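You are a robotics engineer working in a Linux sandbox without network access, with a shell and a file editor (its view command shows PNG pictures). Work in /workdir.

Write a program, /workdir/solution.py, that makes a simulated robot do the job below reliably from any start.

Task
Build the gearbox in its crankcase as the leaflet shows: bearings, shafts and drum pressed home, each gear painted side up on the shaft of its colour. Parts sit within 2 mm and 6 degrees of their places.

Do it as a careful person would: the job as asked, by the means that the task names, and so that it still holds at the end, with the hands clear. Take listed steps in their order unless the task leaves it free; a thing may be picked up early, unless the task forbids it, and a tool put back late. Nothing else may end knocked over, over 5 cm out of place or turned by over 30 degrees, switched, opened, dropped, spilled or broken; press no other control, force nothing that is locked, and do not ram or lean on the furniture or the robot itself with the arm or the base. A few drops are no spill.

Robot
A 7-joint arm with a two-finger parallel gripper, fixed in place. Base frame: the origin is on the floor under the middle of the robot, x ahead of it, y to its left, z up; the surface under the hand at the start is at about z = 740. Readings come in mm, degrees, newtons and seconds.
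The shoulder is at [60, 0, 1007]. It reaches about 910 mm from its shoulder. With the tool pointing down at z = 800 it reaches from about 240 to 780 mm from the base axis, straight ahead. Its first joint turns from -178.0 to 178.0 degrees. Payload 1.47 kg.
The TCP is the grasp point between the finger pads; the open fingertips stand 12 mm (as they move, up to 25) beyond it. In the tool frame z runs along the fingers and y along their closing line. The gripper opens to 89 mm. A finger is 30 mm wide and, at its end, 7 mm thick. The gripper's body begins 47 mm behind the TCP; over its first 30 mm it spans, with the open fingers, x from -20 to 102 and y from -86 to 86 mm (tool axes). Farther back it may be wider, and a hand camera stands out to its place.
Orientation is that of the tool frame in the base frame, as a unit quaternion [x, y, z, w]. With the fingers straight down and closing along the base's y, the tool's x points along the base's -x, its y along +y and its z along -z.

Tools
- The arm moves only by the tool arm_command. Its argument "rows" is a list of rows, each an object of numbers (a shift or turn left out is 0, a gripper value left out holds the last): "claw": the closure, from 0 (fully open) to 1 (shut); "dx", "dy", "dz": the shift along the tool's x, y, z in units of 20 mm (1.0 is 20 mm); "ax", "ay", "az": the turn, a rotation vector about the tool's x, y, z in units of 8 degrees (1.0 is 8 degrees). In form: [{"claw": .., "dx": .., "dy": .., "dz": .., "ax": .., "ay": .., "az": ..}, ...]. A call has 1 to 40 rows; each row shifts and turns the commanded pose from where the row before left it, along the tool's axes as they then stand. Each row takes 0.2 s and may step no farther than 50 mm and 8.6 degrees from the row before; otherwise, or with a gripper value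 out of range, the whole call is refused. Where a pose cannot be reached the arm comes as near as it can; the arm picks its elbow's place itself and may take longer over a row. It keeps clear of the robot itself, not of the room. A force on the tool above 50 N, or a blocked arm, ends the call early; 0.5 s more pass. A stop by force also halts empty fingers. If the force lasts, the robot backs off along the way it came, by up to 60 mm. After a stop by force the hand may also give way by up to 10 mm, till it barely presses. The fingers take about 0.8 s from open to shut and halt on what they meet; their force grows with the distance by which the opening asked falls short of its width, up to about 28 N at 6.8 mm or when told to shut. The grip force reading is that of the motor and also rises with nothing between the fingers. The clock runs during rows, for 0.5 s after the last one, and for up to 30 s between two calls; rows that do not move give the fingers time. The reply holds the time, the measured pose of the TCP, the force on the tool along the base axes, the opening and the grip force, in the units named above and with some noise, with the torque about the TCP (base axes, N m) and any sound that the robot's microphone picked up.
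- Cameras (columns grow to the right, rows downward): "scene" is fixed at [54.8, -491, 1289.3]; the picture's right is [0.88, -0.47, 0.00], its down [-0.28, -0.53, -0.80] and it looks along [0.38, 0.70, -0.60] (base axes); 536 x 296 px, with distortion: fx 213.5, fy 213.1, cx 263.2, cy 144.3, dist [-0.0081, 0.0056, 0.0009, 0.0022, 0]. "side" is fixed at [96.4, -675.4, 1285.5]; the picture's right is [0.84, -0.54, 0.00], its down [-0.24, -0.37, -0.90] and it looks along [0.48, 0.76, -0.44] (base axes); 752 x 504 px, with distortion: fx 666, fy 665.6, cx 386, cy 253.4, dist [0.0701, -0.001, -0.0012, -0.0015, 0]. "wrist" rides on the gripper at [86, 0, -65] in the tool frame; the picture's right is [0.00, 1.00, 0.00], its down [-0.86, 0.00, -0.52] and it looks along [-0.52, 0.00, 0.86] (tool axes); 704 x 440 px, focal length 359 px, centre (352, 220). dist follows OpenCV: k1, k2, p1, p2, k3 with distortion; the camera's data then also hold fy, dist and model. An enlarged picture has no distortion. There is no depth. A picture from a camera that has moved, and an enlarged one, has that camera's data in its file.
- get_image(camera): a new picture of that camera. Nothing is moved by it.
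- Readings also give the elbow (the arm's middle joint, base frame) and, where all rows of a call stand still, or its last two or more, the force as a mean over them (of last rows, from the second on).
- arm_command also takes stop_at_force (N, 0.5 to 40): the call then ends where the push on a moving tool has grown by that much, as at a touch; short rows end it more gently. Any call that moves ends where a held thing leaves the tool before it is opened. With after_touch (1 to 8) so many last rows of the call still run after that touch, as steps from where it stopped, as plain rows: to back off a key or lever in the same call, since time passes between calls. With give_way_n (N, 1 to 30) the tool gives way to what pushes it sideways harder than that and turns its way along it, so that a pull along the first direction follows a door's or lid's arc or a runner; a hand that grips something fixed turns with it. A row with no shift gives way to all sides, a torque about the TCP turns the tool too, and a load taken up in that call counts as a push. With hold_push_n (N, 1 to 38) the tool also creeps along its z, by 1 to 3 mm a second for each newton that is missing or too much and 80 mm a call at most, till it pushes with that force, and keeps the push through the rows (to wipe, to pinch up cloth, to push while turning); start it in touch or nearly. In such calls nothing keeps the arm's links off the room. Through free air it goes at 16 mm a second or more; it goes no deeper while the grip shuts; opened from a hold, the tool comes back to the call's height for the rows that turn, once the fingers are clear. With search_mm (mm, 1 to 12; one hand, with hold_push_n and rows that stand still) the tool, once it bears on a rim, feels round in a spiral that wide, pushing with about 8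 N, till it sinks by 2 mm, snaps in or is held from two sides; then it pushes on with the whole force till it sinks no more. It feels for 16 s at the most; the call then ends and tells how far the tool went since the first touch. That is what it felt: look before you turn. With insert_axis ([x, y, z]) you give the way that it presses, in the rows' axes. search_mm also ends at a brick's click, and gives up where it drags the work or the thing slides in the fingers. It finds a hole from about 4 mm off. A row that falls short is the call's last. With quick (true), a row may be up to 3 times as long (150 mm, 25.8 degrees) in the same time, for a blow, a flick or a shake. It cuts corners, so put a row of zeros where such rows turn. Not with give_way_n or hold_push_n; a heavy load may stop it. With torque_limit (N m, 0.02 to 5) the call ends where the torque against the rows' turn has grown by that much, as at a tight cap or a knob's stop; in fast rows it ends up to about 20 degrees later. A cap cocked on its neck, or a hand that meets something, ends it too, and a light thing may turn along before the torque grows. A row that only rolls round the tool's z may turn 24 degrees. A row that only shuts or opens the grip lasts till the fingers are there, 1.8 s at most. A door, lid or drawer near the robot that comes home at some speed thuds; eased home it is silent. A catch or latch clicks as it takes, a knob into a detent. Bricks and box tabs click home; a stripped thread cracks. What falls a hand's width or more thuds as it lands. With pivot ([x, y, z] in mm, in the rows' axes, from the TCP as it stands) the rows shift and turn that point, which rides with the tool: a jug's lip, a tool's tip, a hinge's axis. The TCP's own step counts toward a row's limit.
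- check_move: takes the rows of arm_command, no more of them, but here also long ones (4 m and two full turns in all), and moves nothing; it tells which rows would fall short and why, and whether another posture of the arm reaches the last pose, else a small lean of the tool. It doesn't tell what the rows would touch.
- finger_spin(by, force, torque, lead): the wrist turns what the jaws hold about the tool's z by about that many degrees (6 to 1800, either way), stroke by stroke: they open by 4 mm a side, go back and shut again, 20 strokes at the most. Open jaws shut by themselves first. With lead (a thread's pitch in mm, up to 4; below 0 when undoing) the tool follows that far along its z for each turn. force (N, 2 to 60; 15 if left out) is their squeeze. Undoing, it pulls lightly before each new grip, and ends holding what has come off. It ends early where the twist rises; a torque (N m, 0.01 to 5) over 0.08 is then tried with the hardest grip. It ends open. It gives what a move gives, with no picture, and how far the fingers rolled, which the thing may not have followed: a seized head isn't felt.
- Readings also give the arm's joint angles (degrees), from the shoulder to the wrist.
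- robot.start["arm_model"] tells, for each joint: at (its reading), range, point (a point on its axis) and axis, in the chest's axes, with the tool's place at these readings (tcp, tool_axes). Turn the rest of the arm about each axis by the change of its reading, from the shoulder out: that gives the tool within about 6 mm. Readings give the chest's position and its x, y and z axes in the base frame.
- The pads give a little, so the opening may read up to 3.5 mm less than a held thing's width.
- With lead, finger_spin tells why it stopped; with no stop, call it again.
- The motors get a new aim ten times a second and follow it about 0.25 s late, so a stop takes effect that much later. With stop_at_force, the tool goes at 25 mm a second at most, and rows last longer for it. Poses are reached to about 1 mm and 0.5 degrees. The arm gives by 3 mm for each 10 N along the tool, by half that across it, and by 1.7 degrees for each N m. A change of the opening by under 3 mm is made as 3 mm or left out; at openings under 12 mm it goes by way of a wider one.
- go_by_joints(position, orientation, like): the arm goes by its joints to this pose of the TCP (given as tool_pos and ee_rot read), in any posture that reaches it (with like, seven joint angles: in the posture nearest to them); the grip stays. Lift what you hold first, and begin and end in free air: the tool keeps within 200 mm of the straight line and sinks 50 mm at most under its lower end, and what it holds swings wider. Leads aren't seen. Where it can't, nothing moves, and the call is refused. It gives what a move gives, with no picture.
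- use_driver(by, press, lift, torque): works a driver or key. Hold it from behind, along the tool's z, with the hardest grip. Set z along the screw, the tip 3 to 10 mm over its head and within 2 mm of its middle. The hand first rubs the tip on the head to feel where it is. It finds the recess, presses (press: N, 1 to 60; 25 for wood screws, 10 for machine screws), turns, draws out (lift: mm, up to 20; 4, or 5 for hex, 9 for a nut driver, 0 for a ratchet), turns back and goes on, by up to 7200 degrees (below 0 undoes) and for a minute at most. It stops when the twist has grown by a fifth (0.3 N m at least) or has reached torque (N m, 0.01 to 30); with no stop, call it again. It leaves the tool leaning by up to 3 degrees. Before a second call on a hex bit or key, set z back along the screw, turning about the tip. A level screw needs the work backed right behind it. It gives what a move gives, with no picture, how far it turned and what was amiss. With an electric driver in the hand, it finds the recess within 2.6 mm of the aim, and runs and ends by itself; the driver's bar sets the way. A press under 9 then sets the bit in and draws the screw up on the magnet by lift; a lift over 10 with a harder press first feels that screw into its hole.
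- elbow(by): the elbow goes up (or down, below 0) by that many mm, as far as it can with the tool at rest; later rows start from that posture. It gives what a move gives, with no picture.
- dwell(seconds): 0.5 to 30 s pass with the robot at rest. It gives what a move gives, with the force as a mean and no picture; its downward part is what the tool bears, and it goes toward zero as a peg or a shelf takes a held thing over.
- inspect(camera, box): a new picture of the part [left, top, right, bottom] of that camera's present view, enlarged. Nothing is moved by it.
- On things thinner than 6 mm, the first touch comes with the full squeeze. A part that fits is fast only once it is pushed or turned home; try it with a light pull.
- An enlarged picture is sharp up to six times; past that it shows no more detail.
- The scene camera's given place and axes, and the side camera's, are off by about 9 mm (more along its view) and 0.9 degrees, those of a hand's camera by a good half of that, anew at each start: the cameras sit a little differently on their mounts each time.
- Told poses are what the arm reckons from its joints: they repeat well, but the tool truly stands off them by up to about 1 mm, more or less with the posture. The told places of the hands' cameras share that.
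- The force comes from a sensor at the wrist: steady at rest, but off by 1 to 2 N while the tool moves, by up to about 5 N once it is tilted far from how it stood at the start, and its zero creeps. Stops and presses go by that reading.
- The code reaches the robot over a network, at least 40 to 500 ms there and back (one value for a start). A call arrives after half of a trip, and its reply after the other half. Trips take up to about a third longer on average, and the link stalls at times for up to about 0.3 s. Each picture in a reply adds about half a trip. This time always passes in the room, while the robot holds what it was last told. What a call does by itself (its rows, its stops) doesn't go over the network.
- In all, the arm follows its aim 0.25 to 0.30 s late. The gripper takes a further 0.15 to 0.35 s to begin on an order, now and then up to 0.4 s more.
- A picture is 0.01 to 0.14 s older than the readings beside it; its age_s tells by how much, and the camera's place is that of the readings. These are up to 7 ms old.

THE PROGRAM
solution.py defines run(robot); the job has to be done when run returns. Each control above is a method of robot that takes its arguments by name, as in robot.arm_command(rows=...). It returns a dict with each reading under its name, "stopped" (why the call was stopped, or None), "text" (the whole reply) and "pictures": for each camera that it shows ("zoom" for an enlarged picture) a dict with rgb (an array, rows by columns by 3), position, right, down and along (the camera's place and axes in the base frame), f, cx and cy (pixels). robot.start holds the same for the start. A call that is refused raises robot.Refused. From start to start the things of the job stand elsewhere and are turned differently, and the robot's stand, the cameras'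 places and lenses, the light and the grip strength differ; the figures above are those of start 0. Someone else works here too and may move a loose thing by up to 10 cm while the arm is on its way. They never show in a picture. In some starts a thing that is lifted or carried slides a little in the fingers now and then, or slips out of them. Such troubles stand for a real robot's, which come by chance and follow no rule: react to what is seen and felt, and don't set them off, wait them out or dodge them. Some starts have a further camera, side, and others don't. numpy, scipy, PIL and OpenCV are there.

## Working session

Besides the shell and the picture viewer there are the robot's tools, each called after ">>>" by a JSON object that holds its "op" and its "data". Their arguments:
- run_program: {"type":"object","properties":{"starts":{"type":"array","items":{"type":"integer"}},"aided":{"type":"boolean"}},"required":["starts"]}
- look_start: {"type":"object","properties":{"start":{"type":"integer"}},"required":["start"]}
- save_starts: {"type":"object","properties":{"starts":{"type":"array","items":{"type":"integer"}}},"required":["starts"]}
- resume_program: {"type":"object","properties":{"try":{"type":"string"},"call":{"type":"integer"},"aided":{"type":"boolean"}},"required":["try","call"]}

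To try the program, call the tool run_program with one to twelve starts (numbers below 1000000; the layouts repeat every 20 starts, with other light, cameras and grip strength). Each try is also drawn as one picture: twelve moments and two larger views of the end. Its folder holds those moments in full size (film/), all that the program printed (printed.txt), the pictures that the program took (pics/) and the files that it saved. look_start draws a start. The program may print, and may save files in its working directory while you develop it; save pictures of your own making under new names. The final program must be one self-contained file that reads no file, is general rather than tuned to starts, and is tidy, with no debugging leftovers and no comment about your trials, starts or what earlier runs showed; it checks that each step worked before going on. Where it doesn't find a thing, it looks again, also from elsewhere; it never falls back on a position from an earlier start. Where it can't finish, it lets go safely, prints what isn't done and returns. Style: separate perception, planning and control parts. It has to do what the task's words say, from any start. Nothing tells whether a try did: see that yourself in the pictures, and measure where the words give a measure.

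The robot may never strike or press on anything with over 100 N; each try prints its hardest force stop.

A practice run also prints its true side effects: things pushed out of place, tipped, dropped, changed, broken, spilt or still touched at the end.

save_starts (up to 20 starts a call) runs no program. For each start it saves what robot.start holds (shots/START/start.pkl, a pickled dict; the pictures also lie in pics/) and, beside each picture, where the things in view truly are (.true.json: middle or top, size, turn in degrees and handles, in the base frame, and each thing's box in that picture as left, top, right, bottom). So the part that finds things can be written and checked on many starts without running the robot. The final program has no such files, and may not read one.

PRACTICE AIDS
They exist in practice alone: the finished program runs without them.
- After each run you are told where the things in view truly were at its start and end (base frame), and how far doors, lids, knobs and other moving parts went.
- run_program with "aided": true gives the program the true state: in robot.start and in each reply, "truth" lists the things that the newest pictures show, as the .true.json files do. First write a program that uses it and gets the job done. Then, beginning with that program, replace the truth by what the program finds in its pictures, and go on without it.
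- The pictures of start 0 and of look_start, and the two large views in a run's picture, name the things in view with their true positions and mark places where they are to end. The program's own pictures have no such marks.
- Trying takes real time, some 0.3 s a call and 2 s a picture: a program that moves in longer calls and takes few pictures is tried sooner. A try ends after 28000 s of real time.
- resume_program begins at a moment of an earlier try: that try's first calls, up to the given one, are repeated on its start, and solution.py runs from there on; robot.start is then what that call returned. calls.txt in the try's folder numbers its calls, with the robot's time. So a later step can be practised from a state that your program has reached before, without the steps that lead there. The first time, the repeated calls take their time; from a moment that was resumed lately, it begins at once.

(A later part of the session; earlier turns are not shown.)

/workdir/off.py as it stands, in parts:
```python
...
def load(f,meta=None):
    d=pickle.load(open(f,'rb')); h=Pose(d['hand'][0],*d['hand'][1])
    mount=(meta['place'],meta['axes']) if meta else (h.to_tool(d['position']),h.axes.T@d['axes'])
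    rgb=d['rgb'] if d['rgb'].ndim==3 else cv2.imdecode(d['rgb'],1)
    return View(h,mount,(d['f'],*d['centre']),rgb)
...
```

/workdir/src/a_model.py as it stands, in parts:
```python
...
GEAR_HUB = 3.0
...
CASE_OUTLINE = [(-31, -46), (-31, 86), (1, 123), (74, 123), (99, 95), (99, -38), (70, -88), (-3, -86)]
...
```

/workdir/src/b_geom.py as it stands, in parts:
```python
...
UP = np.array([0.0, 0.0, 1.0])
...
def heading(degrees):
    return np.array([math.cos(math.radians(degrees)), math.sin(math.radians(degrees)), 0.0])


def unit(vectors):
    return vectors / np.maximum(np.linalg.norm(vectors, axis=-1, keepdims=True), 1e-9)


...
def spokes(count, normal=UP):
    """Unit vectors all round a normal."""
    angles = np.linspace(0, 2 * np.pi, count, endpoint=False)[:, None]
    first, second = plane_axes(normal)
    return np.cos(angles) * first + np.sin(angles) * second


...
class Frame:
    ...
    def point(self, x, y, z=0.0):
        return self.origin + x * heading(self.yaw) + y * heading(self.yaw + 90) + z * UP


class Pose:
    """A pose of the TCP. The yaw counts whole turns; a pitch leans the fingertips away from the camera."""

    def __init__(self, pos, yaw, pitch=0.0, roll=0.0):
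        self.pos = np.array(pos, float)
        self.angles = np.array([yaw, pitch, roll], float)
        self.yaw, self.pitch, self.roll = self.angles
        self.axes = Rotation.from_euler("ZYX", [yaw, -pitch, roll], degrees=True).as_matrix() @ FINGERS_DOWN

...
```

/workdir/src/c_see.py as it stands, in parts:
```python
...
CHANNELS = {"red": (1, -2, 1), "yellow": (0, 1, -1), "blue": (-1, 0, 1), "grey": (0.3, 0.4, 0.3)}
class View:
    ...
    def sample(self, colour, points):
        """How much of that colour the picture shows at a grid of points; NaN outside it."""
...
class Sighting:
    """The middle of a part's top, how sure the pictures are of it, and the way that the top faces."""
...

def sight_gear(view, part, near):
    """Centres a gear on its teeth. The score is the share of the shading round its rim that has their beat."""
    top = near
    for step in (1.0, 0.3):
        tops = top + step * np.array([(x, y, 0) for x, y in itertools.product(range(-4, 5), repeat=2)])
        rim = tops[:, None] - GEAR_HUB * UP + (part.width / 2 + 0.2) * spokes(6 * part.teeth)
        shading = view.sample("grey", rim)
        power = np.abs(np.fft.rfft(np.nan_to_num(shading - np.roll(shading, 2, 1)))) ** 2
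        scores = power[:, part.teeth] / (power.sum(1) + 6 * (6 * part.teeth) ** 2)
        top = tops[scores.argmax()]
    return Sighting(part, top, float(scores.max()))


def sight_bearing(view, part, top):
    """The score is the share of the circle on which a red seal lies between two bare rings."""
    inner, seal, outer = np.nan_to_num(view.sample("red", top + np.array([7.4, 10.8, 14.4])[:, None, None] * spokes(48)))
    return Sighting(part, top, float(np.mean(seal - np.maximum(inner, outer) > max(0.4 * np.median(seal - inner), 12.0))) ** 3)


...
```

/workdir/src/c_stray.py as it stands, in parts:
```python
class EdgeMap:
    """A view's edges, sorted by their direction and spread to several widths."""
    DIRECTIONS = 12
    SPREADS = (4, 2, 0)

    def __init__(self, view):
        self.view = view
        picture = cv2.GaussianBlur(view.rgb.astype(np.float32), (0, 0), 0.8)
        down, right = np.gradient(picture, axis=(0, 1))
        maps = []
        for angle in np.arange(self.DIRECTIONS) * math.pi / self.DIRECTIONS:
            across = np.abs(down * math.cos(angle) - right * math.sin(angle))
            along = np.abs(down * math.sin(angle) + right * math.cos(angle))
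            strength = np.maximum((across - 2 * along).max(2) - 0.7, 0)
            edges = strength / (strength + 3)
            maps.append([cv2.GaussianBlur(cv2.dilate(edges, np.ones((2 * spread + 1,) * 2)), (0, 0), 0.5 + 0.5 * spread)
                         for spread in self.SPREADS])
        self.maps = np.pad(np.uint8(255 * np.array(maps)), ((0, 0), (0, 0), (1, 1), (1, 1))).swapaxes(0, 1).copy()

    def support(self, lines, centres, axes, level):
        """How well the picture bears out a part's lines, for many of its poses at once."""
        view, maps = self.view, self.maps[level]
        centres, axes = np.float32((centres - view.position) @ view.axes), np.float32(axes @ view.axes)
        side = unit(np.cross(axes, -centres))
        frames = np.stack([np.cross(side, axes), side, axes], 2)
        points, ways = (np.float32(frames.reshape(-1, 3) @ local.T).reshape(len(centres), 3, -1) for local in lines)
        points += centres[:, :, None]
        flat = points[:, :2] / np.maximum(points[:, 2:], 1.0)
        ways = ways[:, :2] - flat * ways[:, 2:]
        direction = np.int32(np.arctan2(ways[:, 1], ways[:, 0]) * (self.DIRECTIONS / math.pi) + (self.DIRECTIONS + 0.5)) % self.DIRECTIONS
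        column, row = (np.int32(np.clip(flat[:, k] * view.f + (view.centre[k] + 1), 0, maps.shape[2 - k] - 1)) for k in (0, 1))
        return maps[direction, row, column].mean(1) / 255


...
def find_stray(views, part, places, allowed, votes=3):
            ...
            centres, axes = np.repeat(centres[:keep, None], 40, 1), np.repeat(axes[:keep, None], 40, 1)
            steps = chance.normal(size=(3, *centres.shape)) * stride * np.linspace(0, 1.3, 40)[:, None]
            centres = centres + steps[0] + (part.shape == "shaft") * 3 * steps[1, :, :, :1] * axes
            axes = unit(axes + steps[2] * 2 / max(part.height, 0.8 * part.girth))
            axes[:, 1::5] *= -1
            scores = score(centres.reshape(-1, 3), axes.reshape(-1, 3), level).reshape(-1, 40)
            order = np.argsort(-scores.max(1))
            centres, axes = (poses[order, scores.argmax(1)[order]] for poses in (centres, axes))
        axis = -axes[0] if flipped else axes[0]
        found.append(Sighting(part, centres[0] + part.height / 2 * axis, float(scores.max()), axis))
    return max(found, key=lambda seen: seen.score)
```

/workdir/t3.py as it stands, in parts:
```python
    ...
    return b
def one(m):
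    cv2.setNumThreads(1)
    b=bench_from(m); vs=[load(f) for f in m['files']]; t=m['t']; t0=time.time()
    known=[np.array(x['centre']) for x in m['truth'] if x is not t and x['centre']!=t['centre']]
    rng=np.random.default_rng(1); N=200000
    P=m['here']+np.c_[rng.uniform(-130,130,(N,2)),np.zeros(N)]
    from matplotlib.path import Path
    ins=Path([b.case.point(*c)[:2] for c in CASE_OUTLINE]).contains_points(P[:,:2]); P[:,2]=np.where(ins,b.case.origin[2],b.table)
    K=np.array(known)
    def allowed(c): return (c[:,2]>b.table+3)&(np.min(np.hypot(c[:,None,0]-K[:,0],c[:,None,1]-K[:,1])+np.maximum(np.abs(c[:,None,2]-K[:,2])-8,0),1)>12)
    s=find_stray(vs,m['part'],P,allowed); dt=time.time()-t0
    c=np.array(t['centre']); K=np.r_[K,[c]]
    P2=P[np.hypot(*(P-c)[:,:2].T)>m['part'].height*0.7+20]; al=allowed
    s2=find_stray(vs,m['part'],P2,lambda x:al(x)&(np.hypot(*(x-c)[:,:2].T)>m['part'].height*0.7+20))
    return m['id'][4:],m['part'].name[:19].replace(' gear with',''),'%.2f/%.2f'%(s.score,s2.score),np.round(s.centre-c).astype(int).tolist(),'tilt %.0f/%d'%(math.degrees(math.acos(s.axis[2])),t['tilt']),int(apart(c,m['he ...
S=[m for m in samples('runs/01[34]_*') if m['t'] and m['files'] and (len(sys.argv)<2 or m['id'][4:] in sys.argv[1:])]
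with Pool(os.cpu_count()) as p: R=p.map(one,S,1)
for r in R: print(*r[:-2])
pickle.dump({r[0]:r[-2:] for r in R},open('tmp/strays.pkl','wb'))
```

```bash
cd /workdir && python3 - <<'P'
p='src/b_geom.py'; s=open(p).read()
s=s.replace('''        return self.origin + x * heading(self.yaw) + y * heading(self.yaw + 90) + z * UP
''','''        return self.origin + x * heading(self.yaw) + y * heading(self.yaw + 90) + z * UP

    def local(self, points):
        return (points - self.origin) @ np.array([heading(self.yaw), heading(self.yaw + 90), UP]).T

    def covers(self, corners, points):
        """Whether points lie within a convex outline, given by its corners in clockwise order."""
        corners, local = np.array(corners, float), self.local(points)[..., None, :2]
        sides, offsets = np.roll(corners, -1, 0) - corners, local - corners
        return np.all(sides[:, 0] * offsets[..., 1] <= sides[:, 1] * offsets[..., 0], -1)
''')
open(p,'w').write(s)
p='t3.py'; s=open(p).read()
s=s.replace("    from matplotlib.path import Path\n","").replace("Path([b.case.point(*c)[:2] for c in CASE_OUTLINE]).contains_points(P[:,:2])","b.case.covers(CASE_OUTLINE,P)")
s=s.replace("    s2=find_stray","    s2=s if os.environ.get('Q') else find_stray")
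open(p,'w').write(s)
P
OMP_NUM_THREADS=1 timeout 575 python3 t3.py
```

```text
42_5 kick-start spindle 0.73/0.64 [0, 1, 0] tilt 92/94 67 3s
42_6 shift drum 0.62/0.34 [0, 0, 1] tilt 90/90 65 3s
43_4 countershaft 0.61/0.38 [0, 0, 0] tilt 0/0 37 3s
45_8 kick-start spindle 0.58/0.43 [0, -2, 1] tilt 0/0 1 2s
46_4 yellow 24 0.68/0.53 [0, 0, 0] tilt 173/180 54 4s
47_8 kick-start spindle 0.71/0.42 [0, 0, 1] tilt 93/94 75 2s
21_1 bearing 0.87/0.63 [0, 0, 0] tilt 4/180 32 2s
21_2 bearing 0.90/0.48 [-1, 1, 0] tilt 1/0 55 2s
21_3 mainshaft 0.64/0.39 [0, 0, 0] tilt 93/93 66 3s
21_4 countershaft 0.52/0.46 [0, 1, 0] tilt 93/92 16 3s
21_5 kick-start spindle 0.65/0.54 [-1, 1, 1] tilt 109/109 99 2s
21_6 shift drum 0.64/0.38 [0, 1, 1] tilt 91/90 74 2s
22_1 bearing 0.88/0.56 [-1, 1, -1] tilt 1/0 50 2s
22_2 bearing 0.87/0.48 [-1, 1, 0] tilt 1/180 68 2s
22_3 mainshaft 0.47/0.43 [-2, 1, -1] tilt 92/92 24 2s
22_4 countershaft 0.62/0.44 [0, 1, -1] tilt 0/0 28 2s
22_5 kick-start spindle 0.69/0.53 [-1, 1, 0] tilt 93/94 83 2s
22_6 shift drum 0.53/0.36 [1, 1, 0] tilt 109/108 53 2s
23_1 yellow 37 0.62/0.62 [97, -55, -3] tilt 130/0 18 4s
23_2 yellow 32 0.57/0.65 [1, 0, 0] tilt 3/0 27 4s
23_3 yellow 28 0.52/0.60 [-86, -47, -3] tilt 62/167 20 4s
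23_4 yellow 24 0.61/0.65 [1, -1, -1] tilt 4/0 4 4s
23_5 blue 18 t 0.46/0.53 [-30, 36, -3] tilt 114/169 152 4s
23_6 blue 22 t 0.55/0.42 [0, -2, 0] tilt 172/180 35 4s
23_7 blue 26 t 0.58/0.61 [1, 1, 0] tilt 171/0 108 4s
23_8 kick-start spindle 0.61/0.43 [0, -1, -1] tilt 1/0 53 2s
23_9 shift drum 0.64/0.35 [0, 0, -1] tilt 90/90 55 2s
24_1 bearing 0.91/0.49 [1, 1, 0] tilt 2/0 61 2s
24_2 bearing 0.90/0.47 [0, 1, 0] tilt 1/0 56 2s
24_3 mainshaft 0.65/0.44 [1, 0, 0] tilt 93/93 71 3s
24_4 countershaft 0.63/0.46 [0, 1, 0] tilt 0/0 15 2s
24_5 kick-start spindle 0.57/0.57 [175, 308, -2] tilt 95/94 315 2s
24_6 shift drum 0.39/0.39 [-161, 110, -71] tilt 55/0 69 2s
25_1 bearing 0.80/0.69 [-1, 0, 0] tilt 32/26 47 2s
25_2 bearing 0.89/0.61 [0, 0, 0] tilt 2/0 43 2s
25_3 mainshaft 0.47/0.47 [-288, 9, 20] tilt 47/93 171 3s
25_4 countershaft 0.58/0.44 [0, 1, 1] tilt 90/92 65 2s
25_5 kick-start spindle 0.67/0.46 [0, 1, 0] tilt 89/88 56 2s
25_6 shift drum 0.60/0.39 [-1, 0, 1] tilt 91/90 47 3s
26_1 bearing 0.85/0.72 [0, 0, 0] tilt 2/0 69 2s
26_2 bearing 0.89/0.59 [0, 0, 0] tilt 2/0 58 2s
26_3 mainshaft 0.54/0.38 [-1, 0, 3] tilt 94/93 113 3s
26_4 countershaft 0.51/0.44 [1, 0, 0] tilt 93/93 16 3s
26_5 kick-start spindle 0.62/0.49 [1, 0, 1] tilt 94/94 64 2s
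26_6 shift drum 0.62/0.36 [0, 0, 1] tilt 91/90 67 2s
28_1 bearing 0.81/0.72 [0, 0, -1] tilt 17/20 40 2s
28_2 bearing 0.88/0.60 [0, 0, 1] tilt 1/0 54 2s
28_3 mainshaft 0.58/0.39 [-1, -1, 1] tilt 93/93 99 3s
28_4 countershaft 0.52/0.41 [0, -1, 0] tilt 90/92 142 2s
28_5 kick-start spindle 0.70/0.49 [0, -1, 1] tilt 94/94 41 2s
28_6 shift drum 0.47/0.32 [0, -1, 1] tilt 92/90 140 2s
```

```bash
cd /workdir; cp tmp/strays.pkl tmp/strays0.pkl; python3 - <<'P'
p='src/c_stray.py'; s=open(p).read()
a=s.index("        picture = cv2.Gauss"); b=s.index("    def support")
s=s[:a]+'''        picture = cv2.GaussianBlur(view.rgb.astype(np.float32), (0, 0), 0.8)
        down, right = np.gradient(picture, axis=(0, 1))
        maps = []
        for angle in np.arange(self.DIRECTIONS) * math.pi / self.DIRECTIONS:
            cos, sin = math.cos(angle), math.sin(angle)
            across = np.abs(down * cos - right * sin).max(2)
            beside = [cv2.warpAffine(across, np.float32([[1, 0, -way * sin], [0, 1, way * cos]]), across.shape[::-1]) for way in (-1, 1)]
            clear = np.maximum(across - 2 * np.abs(down * sin + right * cos).max(2) - 0.5, 0) * (across >= np.maximum(*beside))
            edges = clear / (clear + 1.5)
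            maps.append([cv2.GaussianBlur(cv2.dilate(edges, np.ones((2 * spread + 1,) * 2)), (0, 0), 0.2 + 0.5 * spread)
                         for spread in self.SPREADS])
        self.maps = np.pad(np.uint8(255 * np.array(maps)), ((0, 0), (0, 0), (1, 1), (1, 1))).swapaxes(0, 1).copy()

'''+s[b:]
s=s.replace("SPREADS = (4, 2, 0)","SPREADS = (4, 2, 1)")
s=s.replace('''        axis = -axes[0] if flipped else axes[0]
        found.append(Sighting(part, centres[0] + part.height / 2 * axis, float(scores.max()), axis))
''','''        for centre, axis, share in zip(centres, -axes if flipped else axes, scores.max(1)[order]):
            seen = Sighting(part, centre + part.height / 2 * axis, float(share), axis)
            if part.shape == "gear":
                face = seen.top - (part.height if flipped else GEAR_HUB) * axis
                seen.beat = np.mean(sorted(tooth_beat(view, part, face[None], axis)[0] for view in views)[-votes:])
                seen.raw = seen.score
                seen.score = (seen.score + seen.beat) / 2
            found.append(seen)
''')
open(p,'w').write(s)
p='src/c_see.py'; s=open(p).read()
a=s.index("def sight_gear"); b=s.index("def sight_bearing")
s=s[:a]+'''def tooth_beat(view, part, faces, normal=UP):
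    """For each of several places of a gear's face: the share of the shading round its rim that has the teeth's beat."""
    shading = view.sample("grey", faces[:, None] + (part.girth / 2 + 0.2) * spokes(6 * part.teeth, normal))
    power = np.abs(np.fft.rfft(np.nan_to_num(shading - np.roll(shading, 2, 1)))) ** 2
    return power[:, part.teeth] / (power.sum(1) + 6 * (6 * part.teeth) ** 2)


def sight_gear(view, part, near):
    """Centres a gear on its teeth."""
    top = near
    for step in (1.0, 0.3):
        tops = top + step * np.array([(x, y, 0) for x, y in itertools.product(range(-4, 5), repeat=2)])
        scores = tooth_beat(view, part, tops - GEAR_HUB * UP)
        top = tops[scores.argmax()]
    return Sighting(part, top, float(scores.max()))


'''+s[b:]
open(p,'w').write(s)
p='t3.py'; s=open(p).read()
a=s.index("    K=np.array(known)"); b=s.index("    s=find_stray")
s=s[:a]+'''    K=[]
    for x in m['truth']:
        if x['centre']==t['centre'] or x['name']=='leaflet': continue
        c=np.array(x['centre']); sz=x['size']
        if 60<x['tilt']<120:
            tp,ax=min(OLD.values(),key=lambda e:abs(np.linalg.norm(e[0]-c)-40)+np.linalg.norm(np.cross(e[0]-c,e[1])))
            K+=[[*(c+d*ax)[:2],c[2]+8,10] for d in range(-40,41,10)]
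        elif sz[2]<20 or m['part'].shape=='shaft': K.append([*c[:2],c[2]+sz[2]/2,sz[0]/2+(0 if m['part'].shape=='shaft' else 0.3*m['part'].girth)])
    K=np.array(K)
    def allowed(c): return (c[:,2]>b.table+3)&~np.any((np.hypot(c[:,None,0]-K[:,0],c[:,None,1]-K[:,1])<K[:,3])&(c[:,None,2]<K[:,2]+1),1)
'''+s[b:]
s=s.replace("; K=np.r_[K,[c]]","").replace("def one(m):","OLD=pickle.load(open('tmp/strays0.pkl','rb'))\ndef one(m):").replace("m['part'].height*0.7+20","max(m['part'].height,m['part'].girth)*0.7+20")
s=s.replace("'%.0fs'%dt","'%.2f %.2f'%(s.raw,s.beat) if hasattr(s,'raw') else ''")
s=s.replace("for r in R: print(*r[:-2])","""for r in R:
    if np.abs(r[3]).max()>2 or r[1][:3] in('yel','blu') or os.environ.get('V'): print(*r[:-2])
for k in sorted({r[1] for r in R}):
    if k[:3] not in('yel','blu'): print(k,*sorted(r[2].replace('0.','') for r in R if r[1]==k and np.abs(r[3]).max()<=3))""")
open(p,'w').write(s)
P
OMP_NUM_THREADS=1 timeout 575 python3 t3.py
```

```text
46_4 yellow 24 0.86/0.33 [-1, 0, 0] tilt 177/180 54 0.85 0.86
23_1 yellow 37 0.32/0.32 [96, -55, -3] tilt 130/0 18 0.63 0.00
23_2 yellow 32 0.73/0.35 [1, 0, -1] tilt 1/0 27 0.58 0.88
23_3 yellow 28 0.48/0.33 [-1, 0, 0] tilt 163/167 20 0.64 0.32
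23_4 yellow 24 0.76/0.40 [1, -1, -1] tilt 2/0 4 0.64 0.89
23_5 blue 18 t 0.45/0.32 [0, -1, -2] tilt 171/169 152 0.60 0.30
23_6 blue 22 t 0.70/0.34 [1, 0, 0] tilt 172/180 35 0.65 0.75
23_7 blue 26 t 0.62/0.34 [1, 0, -1] tilt 2/0 108 0.59 0.65
24_5 kick-start spindle 0.58/0.58 [27, 250, 5] tilt 33/94 315 
25_3 mainshaft 0.50/0.49 [-286, 10, 20] tilt 47/93 171 
bearing 87/75 87/76 90/74 91/68 91/79 92/68 92/68 92/76 93/69 93/70 93/76 94/73
countershaft 61/48 66/52 67/57 70/55 72/50 76/47 76/55
kick-start spindle 71/48 72/53 72/55 74/60 76/62 78/57 80/58 80/60 85/76
mainshaft 60/49 69/48 70/53 72/51 77/50
shift drum 54/46 61/45 65/48 71/41 71/45 76/49 77/52 78/56
```

```bash
cd /workdir && cat > src/c_stray.py <<'P'
class EdgeMap:
    """A view's edges, sorted by their direction, and its paint of one colour; all spread to several widths."""
    DIRECTIONS = 12
    SPREADS = (4, 2, 1)

    def __init__(self, view, colour):
        self.view = view
        picture = cv2.GaussianBlur(view.rgb.astype(np.float32), (0, 0), 0.8)
        down, right = np.gradient(picture, axis=(0, 1))
        layers = []
        for angle in np.arange(self.DIRECTIONS) * math.pi / self.DIRECTIONS:
            cos, sin = math.cos(angle), math.sin(angle)
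            across, along = np.abs(down * cos - right * sin).max(2), np.abs(down * sin + right * cos).max(2)
            beside = [cv2.warpAffine(across, np.float32([[1, 0, -way * sin], [0, 1, way * cos]]), across.shape[::-1])
                      for way in (-1, 1)]
            crest = np.maximum(across - 2 * along - 0.5, 0) * (across >= np.maximum(*beside))
            layers.append(crest / (crest + 1.5))
        paint = cv2.morphologyEx(picture @ np.float32(CHANNELS[colour]), cv2.MORPH_TOPHAT, np.ones((21, 21)))
        layers.append(np.clip(paint / 20 - 0.6, 0, 1))
        maps = [[cv2.GaussianBlur(cv2.dilate(layer, np.ones((2 * spread + 1,) * 2)), (0, 0), 0.2 + 0.5 * spread)
                 for layer in layers] for spread in self.SPREADS]
        self.maps = np.pad(np.uint8(255 * np.array(maps)), ((0, 0), (0, 0), (1, 1), (1, 1)))

    def support(self, lines, centres, axes, level):
        """How well the picture bears out a part's lines, for many of its poses at once."""
        view, maps = self.view, self.maps[level]
        centres, axes = np.float32((centres - view.position) @ view.axes), np.float32(axes @ view.axes)
        side = unit(np.cross(axes, -centres))
        frames = np.stack([np.cross(side, axes), side, axes], 2).reshape(-1, 3)
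        points, ways = ((frames @ local.T).reshape(len(centres), 3, -1) for local in lines)
        points += centres[:, :, None]
        flat = points[:, :2] / np.maximum(points[:, 2:], 1.0)
        ways = ways[:, :2] - flat * ways[:, 2:]
        layer = np.int32((np.arctan2(ways[:, 1], ways[:, 0]) / math.pi + 1) * self.DIRECTIONS + 0.5) % self.DIRECTIONS
        layer[:, ~lines[1].any(1)] = self.DIRECTIONS
        column, row = (np.int32(np.clip(flat[:, k] * view.f + view.centre[k] + 1, 0, maps.shape[2 - k] - 1)) for k in (0, 1))
        return maps[layer, row, column].mean(1) / 255


def lines_of(part, flipped):
    """Points on the lines that a part shows, and the lines' directions there; a point of paint has none.

    They are given about the part's centre, with z along its axis and x towards the camera.
    A flat part has z out of the face that is turned up.
    """
    def ring(depth, radius, angles, way):
        out = np.array([heading(angle) for angle in angles])
        ways = {"round": np.cross(UP, out), "out": out, "along": 0 * out + UP, "paint": 0 * out}[way]
        return list(zip((part.height / 2 - depth) * UP + radius * out, ways))

    mark, around, lines = part.mark, np.arange(0, 360, 30), []
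    if part.shape == "shaft":
        for upper, lower, radius in part.spans:
            for depth in np.arange(upper + 2, lower - 0.5, 6):
                lines += ring(depth, radius, (-88, 88), "along")
        radii = [0] + [radius for _, _, radius in part.spans] + [0]
        for depth, above, below in zip([0] + [lower for _, lower, _ in part.spans], radii, radii[1:]):
            lines += ring(depth, max(above, below), (-40, 0, 40), "round")
    elif flipped:
        lines += ring(0, mark.inner - 0.5, around, "round") + ring(0, mark.inner + 0.8, around + 15, "round")
    else:
        lines += ring(0, mark.inner, around, "round") + ring(0, mark.outer, around + 15, "round")
        lines += ring(0, (mark.inner + mark.outer) / 2, np.arange(0, 360, 20), "paint")
    if part.shape == "bearing":
        lines += ring(0, part.girth / 2 - 0.3, around, "round")
    if part.shape == "gear":
        lines += ring(0 if flipped else GEAR_HUB, part.girth / 2, np.arange(0, 360, 17), "out")
    return np.float32(lines).swapaxes(0, 1)


def resting_poses(part, places, chance):
    """Centres and axes in which a part might have come to rest over these places: on them, or leaning on something."""
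    count = len(places)
    leaning = chance.random((count, 1)) < 0.5
    lying = chance.random((count, 1)) < (0.9 if part.shape == "shaft" else 0)
    axes = np.where(lying, unit(chance.normal(size=(count, 3)) * [1, 1, 0]), UP)
    rise = np.where(lying, part.girth / 2 - 1, part.height / 2) + leaning * chance.exponential(12, (count, 1))
    return places + rise * UP, unit(axes + leaning * chance.normal(0, 0.25, (count, 3)))


def climb(part, centres, axes, score, chance):
    """Scores chance poses on widely spread edges; the best of each neighbourhood then climb on ever sharper ones."""
    order = np.argsort(-score(centres, axes, 0))
    cells = np.floor(np.c_[centres[order, :2] / 9, 1.2 * axes[order, :2]])
    best = order[np.sort(np.unique(cells, axis=0, return_index=True)[1])]
    centres, axes, tries = centres[best], axes[best], 40
    for level, keep, stride in [(0, 900, 3.0)] * 4 + [(1, 400, 1.6)] * 5 + [(2, 100, 1.0)] * 6 + [(2, 40, 0.5)] * 8:
        centres, axes = (np.repeat(poses[:keep, None], tries, 1) for poses in (centres, axes))
        shift, slide, tilt = chance.normal(size=(3, *centres.shape)) * stride * np.linspace(0, 1.3, tries)[:, None]
        centres = centres + shift + slide[..., :1] * axes * part.height / 30
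        axes = unit(axes + tilt * 2 / max(part.height, 0.8 * part.girth))
        axes[:, 1::8] *= -1
        scores = score(centres.reshape(-1, 3), axes.reshape(-1, 3), level).reshape(-1, tries)
        order = np.argsort(-scores.max(1))
        centres, axes, scores = (values[order, scores.argmax(1)[order]] for values in (centres, axes, scores))
    return zip(centres, axes, scores)


def find_stray(views, part, places, possible, votes=3):
    """The pose of a part that lies anyhow over one of the places, as the best of the views bear it out.

    possible tells at which centres the part can be at all.
    """
    edges, chance, found = [EdgeMap(view, part.mark.colour) for view in views], np.random.default_rng(0), []
    for flipped in (False, True) if part.shape == "gear" else (False,):
        lines = lines_of(part, flipped)

        def score(centres, axes, level):
            shares = np.concatenate([[edge.support(lines, centres[k:k + 4000], axes[k:k + 4000], level) for edge in edges]
                                     for k in range(0, len(centres), 4000)], 1)
            steady = 1 if part.shape == "shaft" else np.clip(0.5 + 0.6 * axes[:, 2], 0, 1) * (axes[:, 2] > 0.3)
            return np.sort(shares, 0)[-votes:].mean(0) * steady * possible(centres)

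        for centre, axis, share in climb(part, *resting_poses(part, places, chance), score, chance):
            if part.shape == "gear":
                face = centre + (part.height / 2 - (0 if flipped else GEAR_HUB)) * axis
                beats = sorted(tooth_beat(view, part, face[None], axis)[0] for view in views)
                share = (share + min(2 * np.mean(beats[-votes:]), 1.0)) / 2
            axis = -axis if flipped else axis
            found.append(Sighting(part, centre + part.height / 2 * axis, float(share), axis))
    return max(found, key=lambda seen: seen.score)


P
OMP_NUM_THREADS=1 timeout 575 python3 t3.py
```

```text
46_4 yellow 24 0.93/0.55 [0, 1, 0] tilt 176/180 54 
23_1 yellow 37 0.83/0.29 [0, -1, 0] tilt 3/0 18 
23_2 yellow 32 0.85/0.48 [1, -1, -1] tilt 5/0 27 
23_3 yellow 28 0.65/0.34 [0, 0, -1] tilt 167/167 20 
23_4 yellow 24 0.87/0.45 [1, -1, -1] tilt 2/0 4 
23_5 blue 18 t 0.61/0.32 [0, -1, 0] tilt 174/169 152 
23_6 blue 22 t 0.83/0.48 [1, -1, -1] tilt 177/180 35 
23_7 blue 26 t 0.86/0.26 [1, 0, -1] tilt 4/0 108 
24_5 kick-start spindle 0.61/0.61 [-58, 338, 10] tilt 45/94 315 
25_3 mainshaft 0.52/0.52 [-170, -108, 14] tilt 31/93 171 
bearing 91/45 91/53 93/73 94/47 94/59 95/53 95/65 95/71 95/74 95/79 95/79 96/73
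countershaft 64/52 69/52 70/59 72/49 73/57 76/57 77/53
kick-start spindle 69/54 70/51 79/56 79/63 83/55 83/62 83/63 84/56 88/76
mainshaft 62/49 71/48 72/51 76/49 79/53
shift drum 54/49 63/47 64/50 72/47 74/41 76/56 78/51 79/57
```

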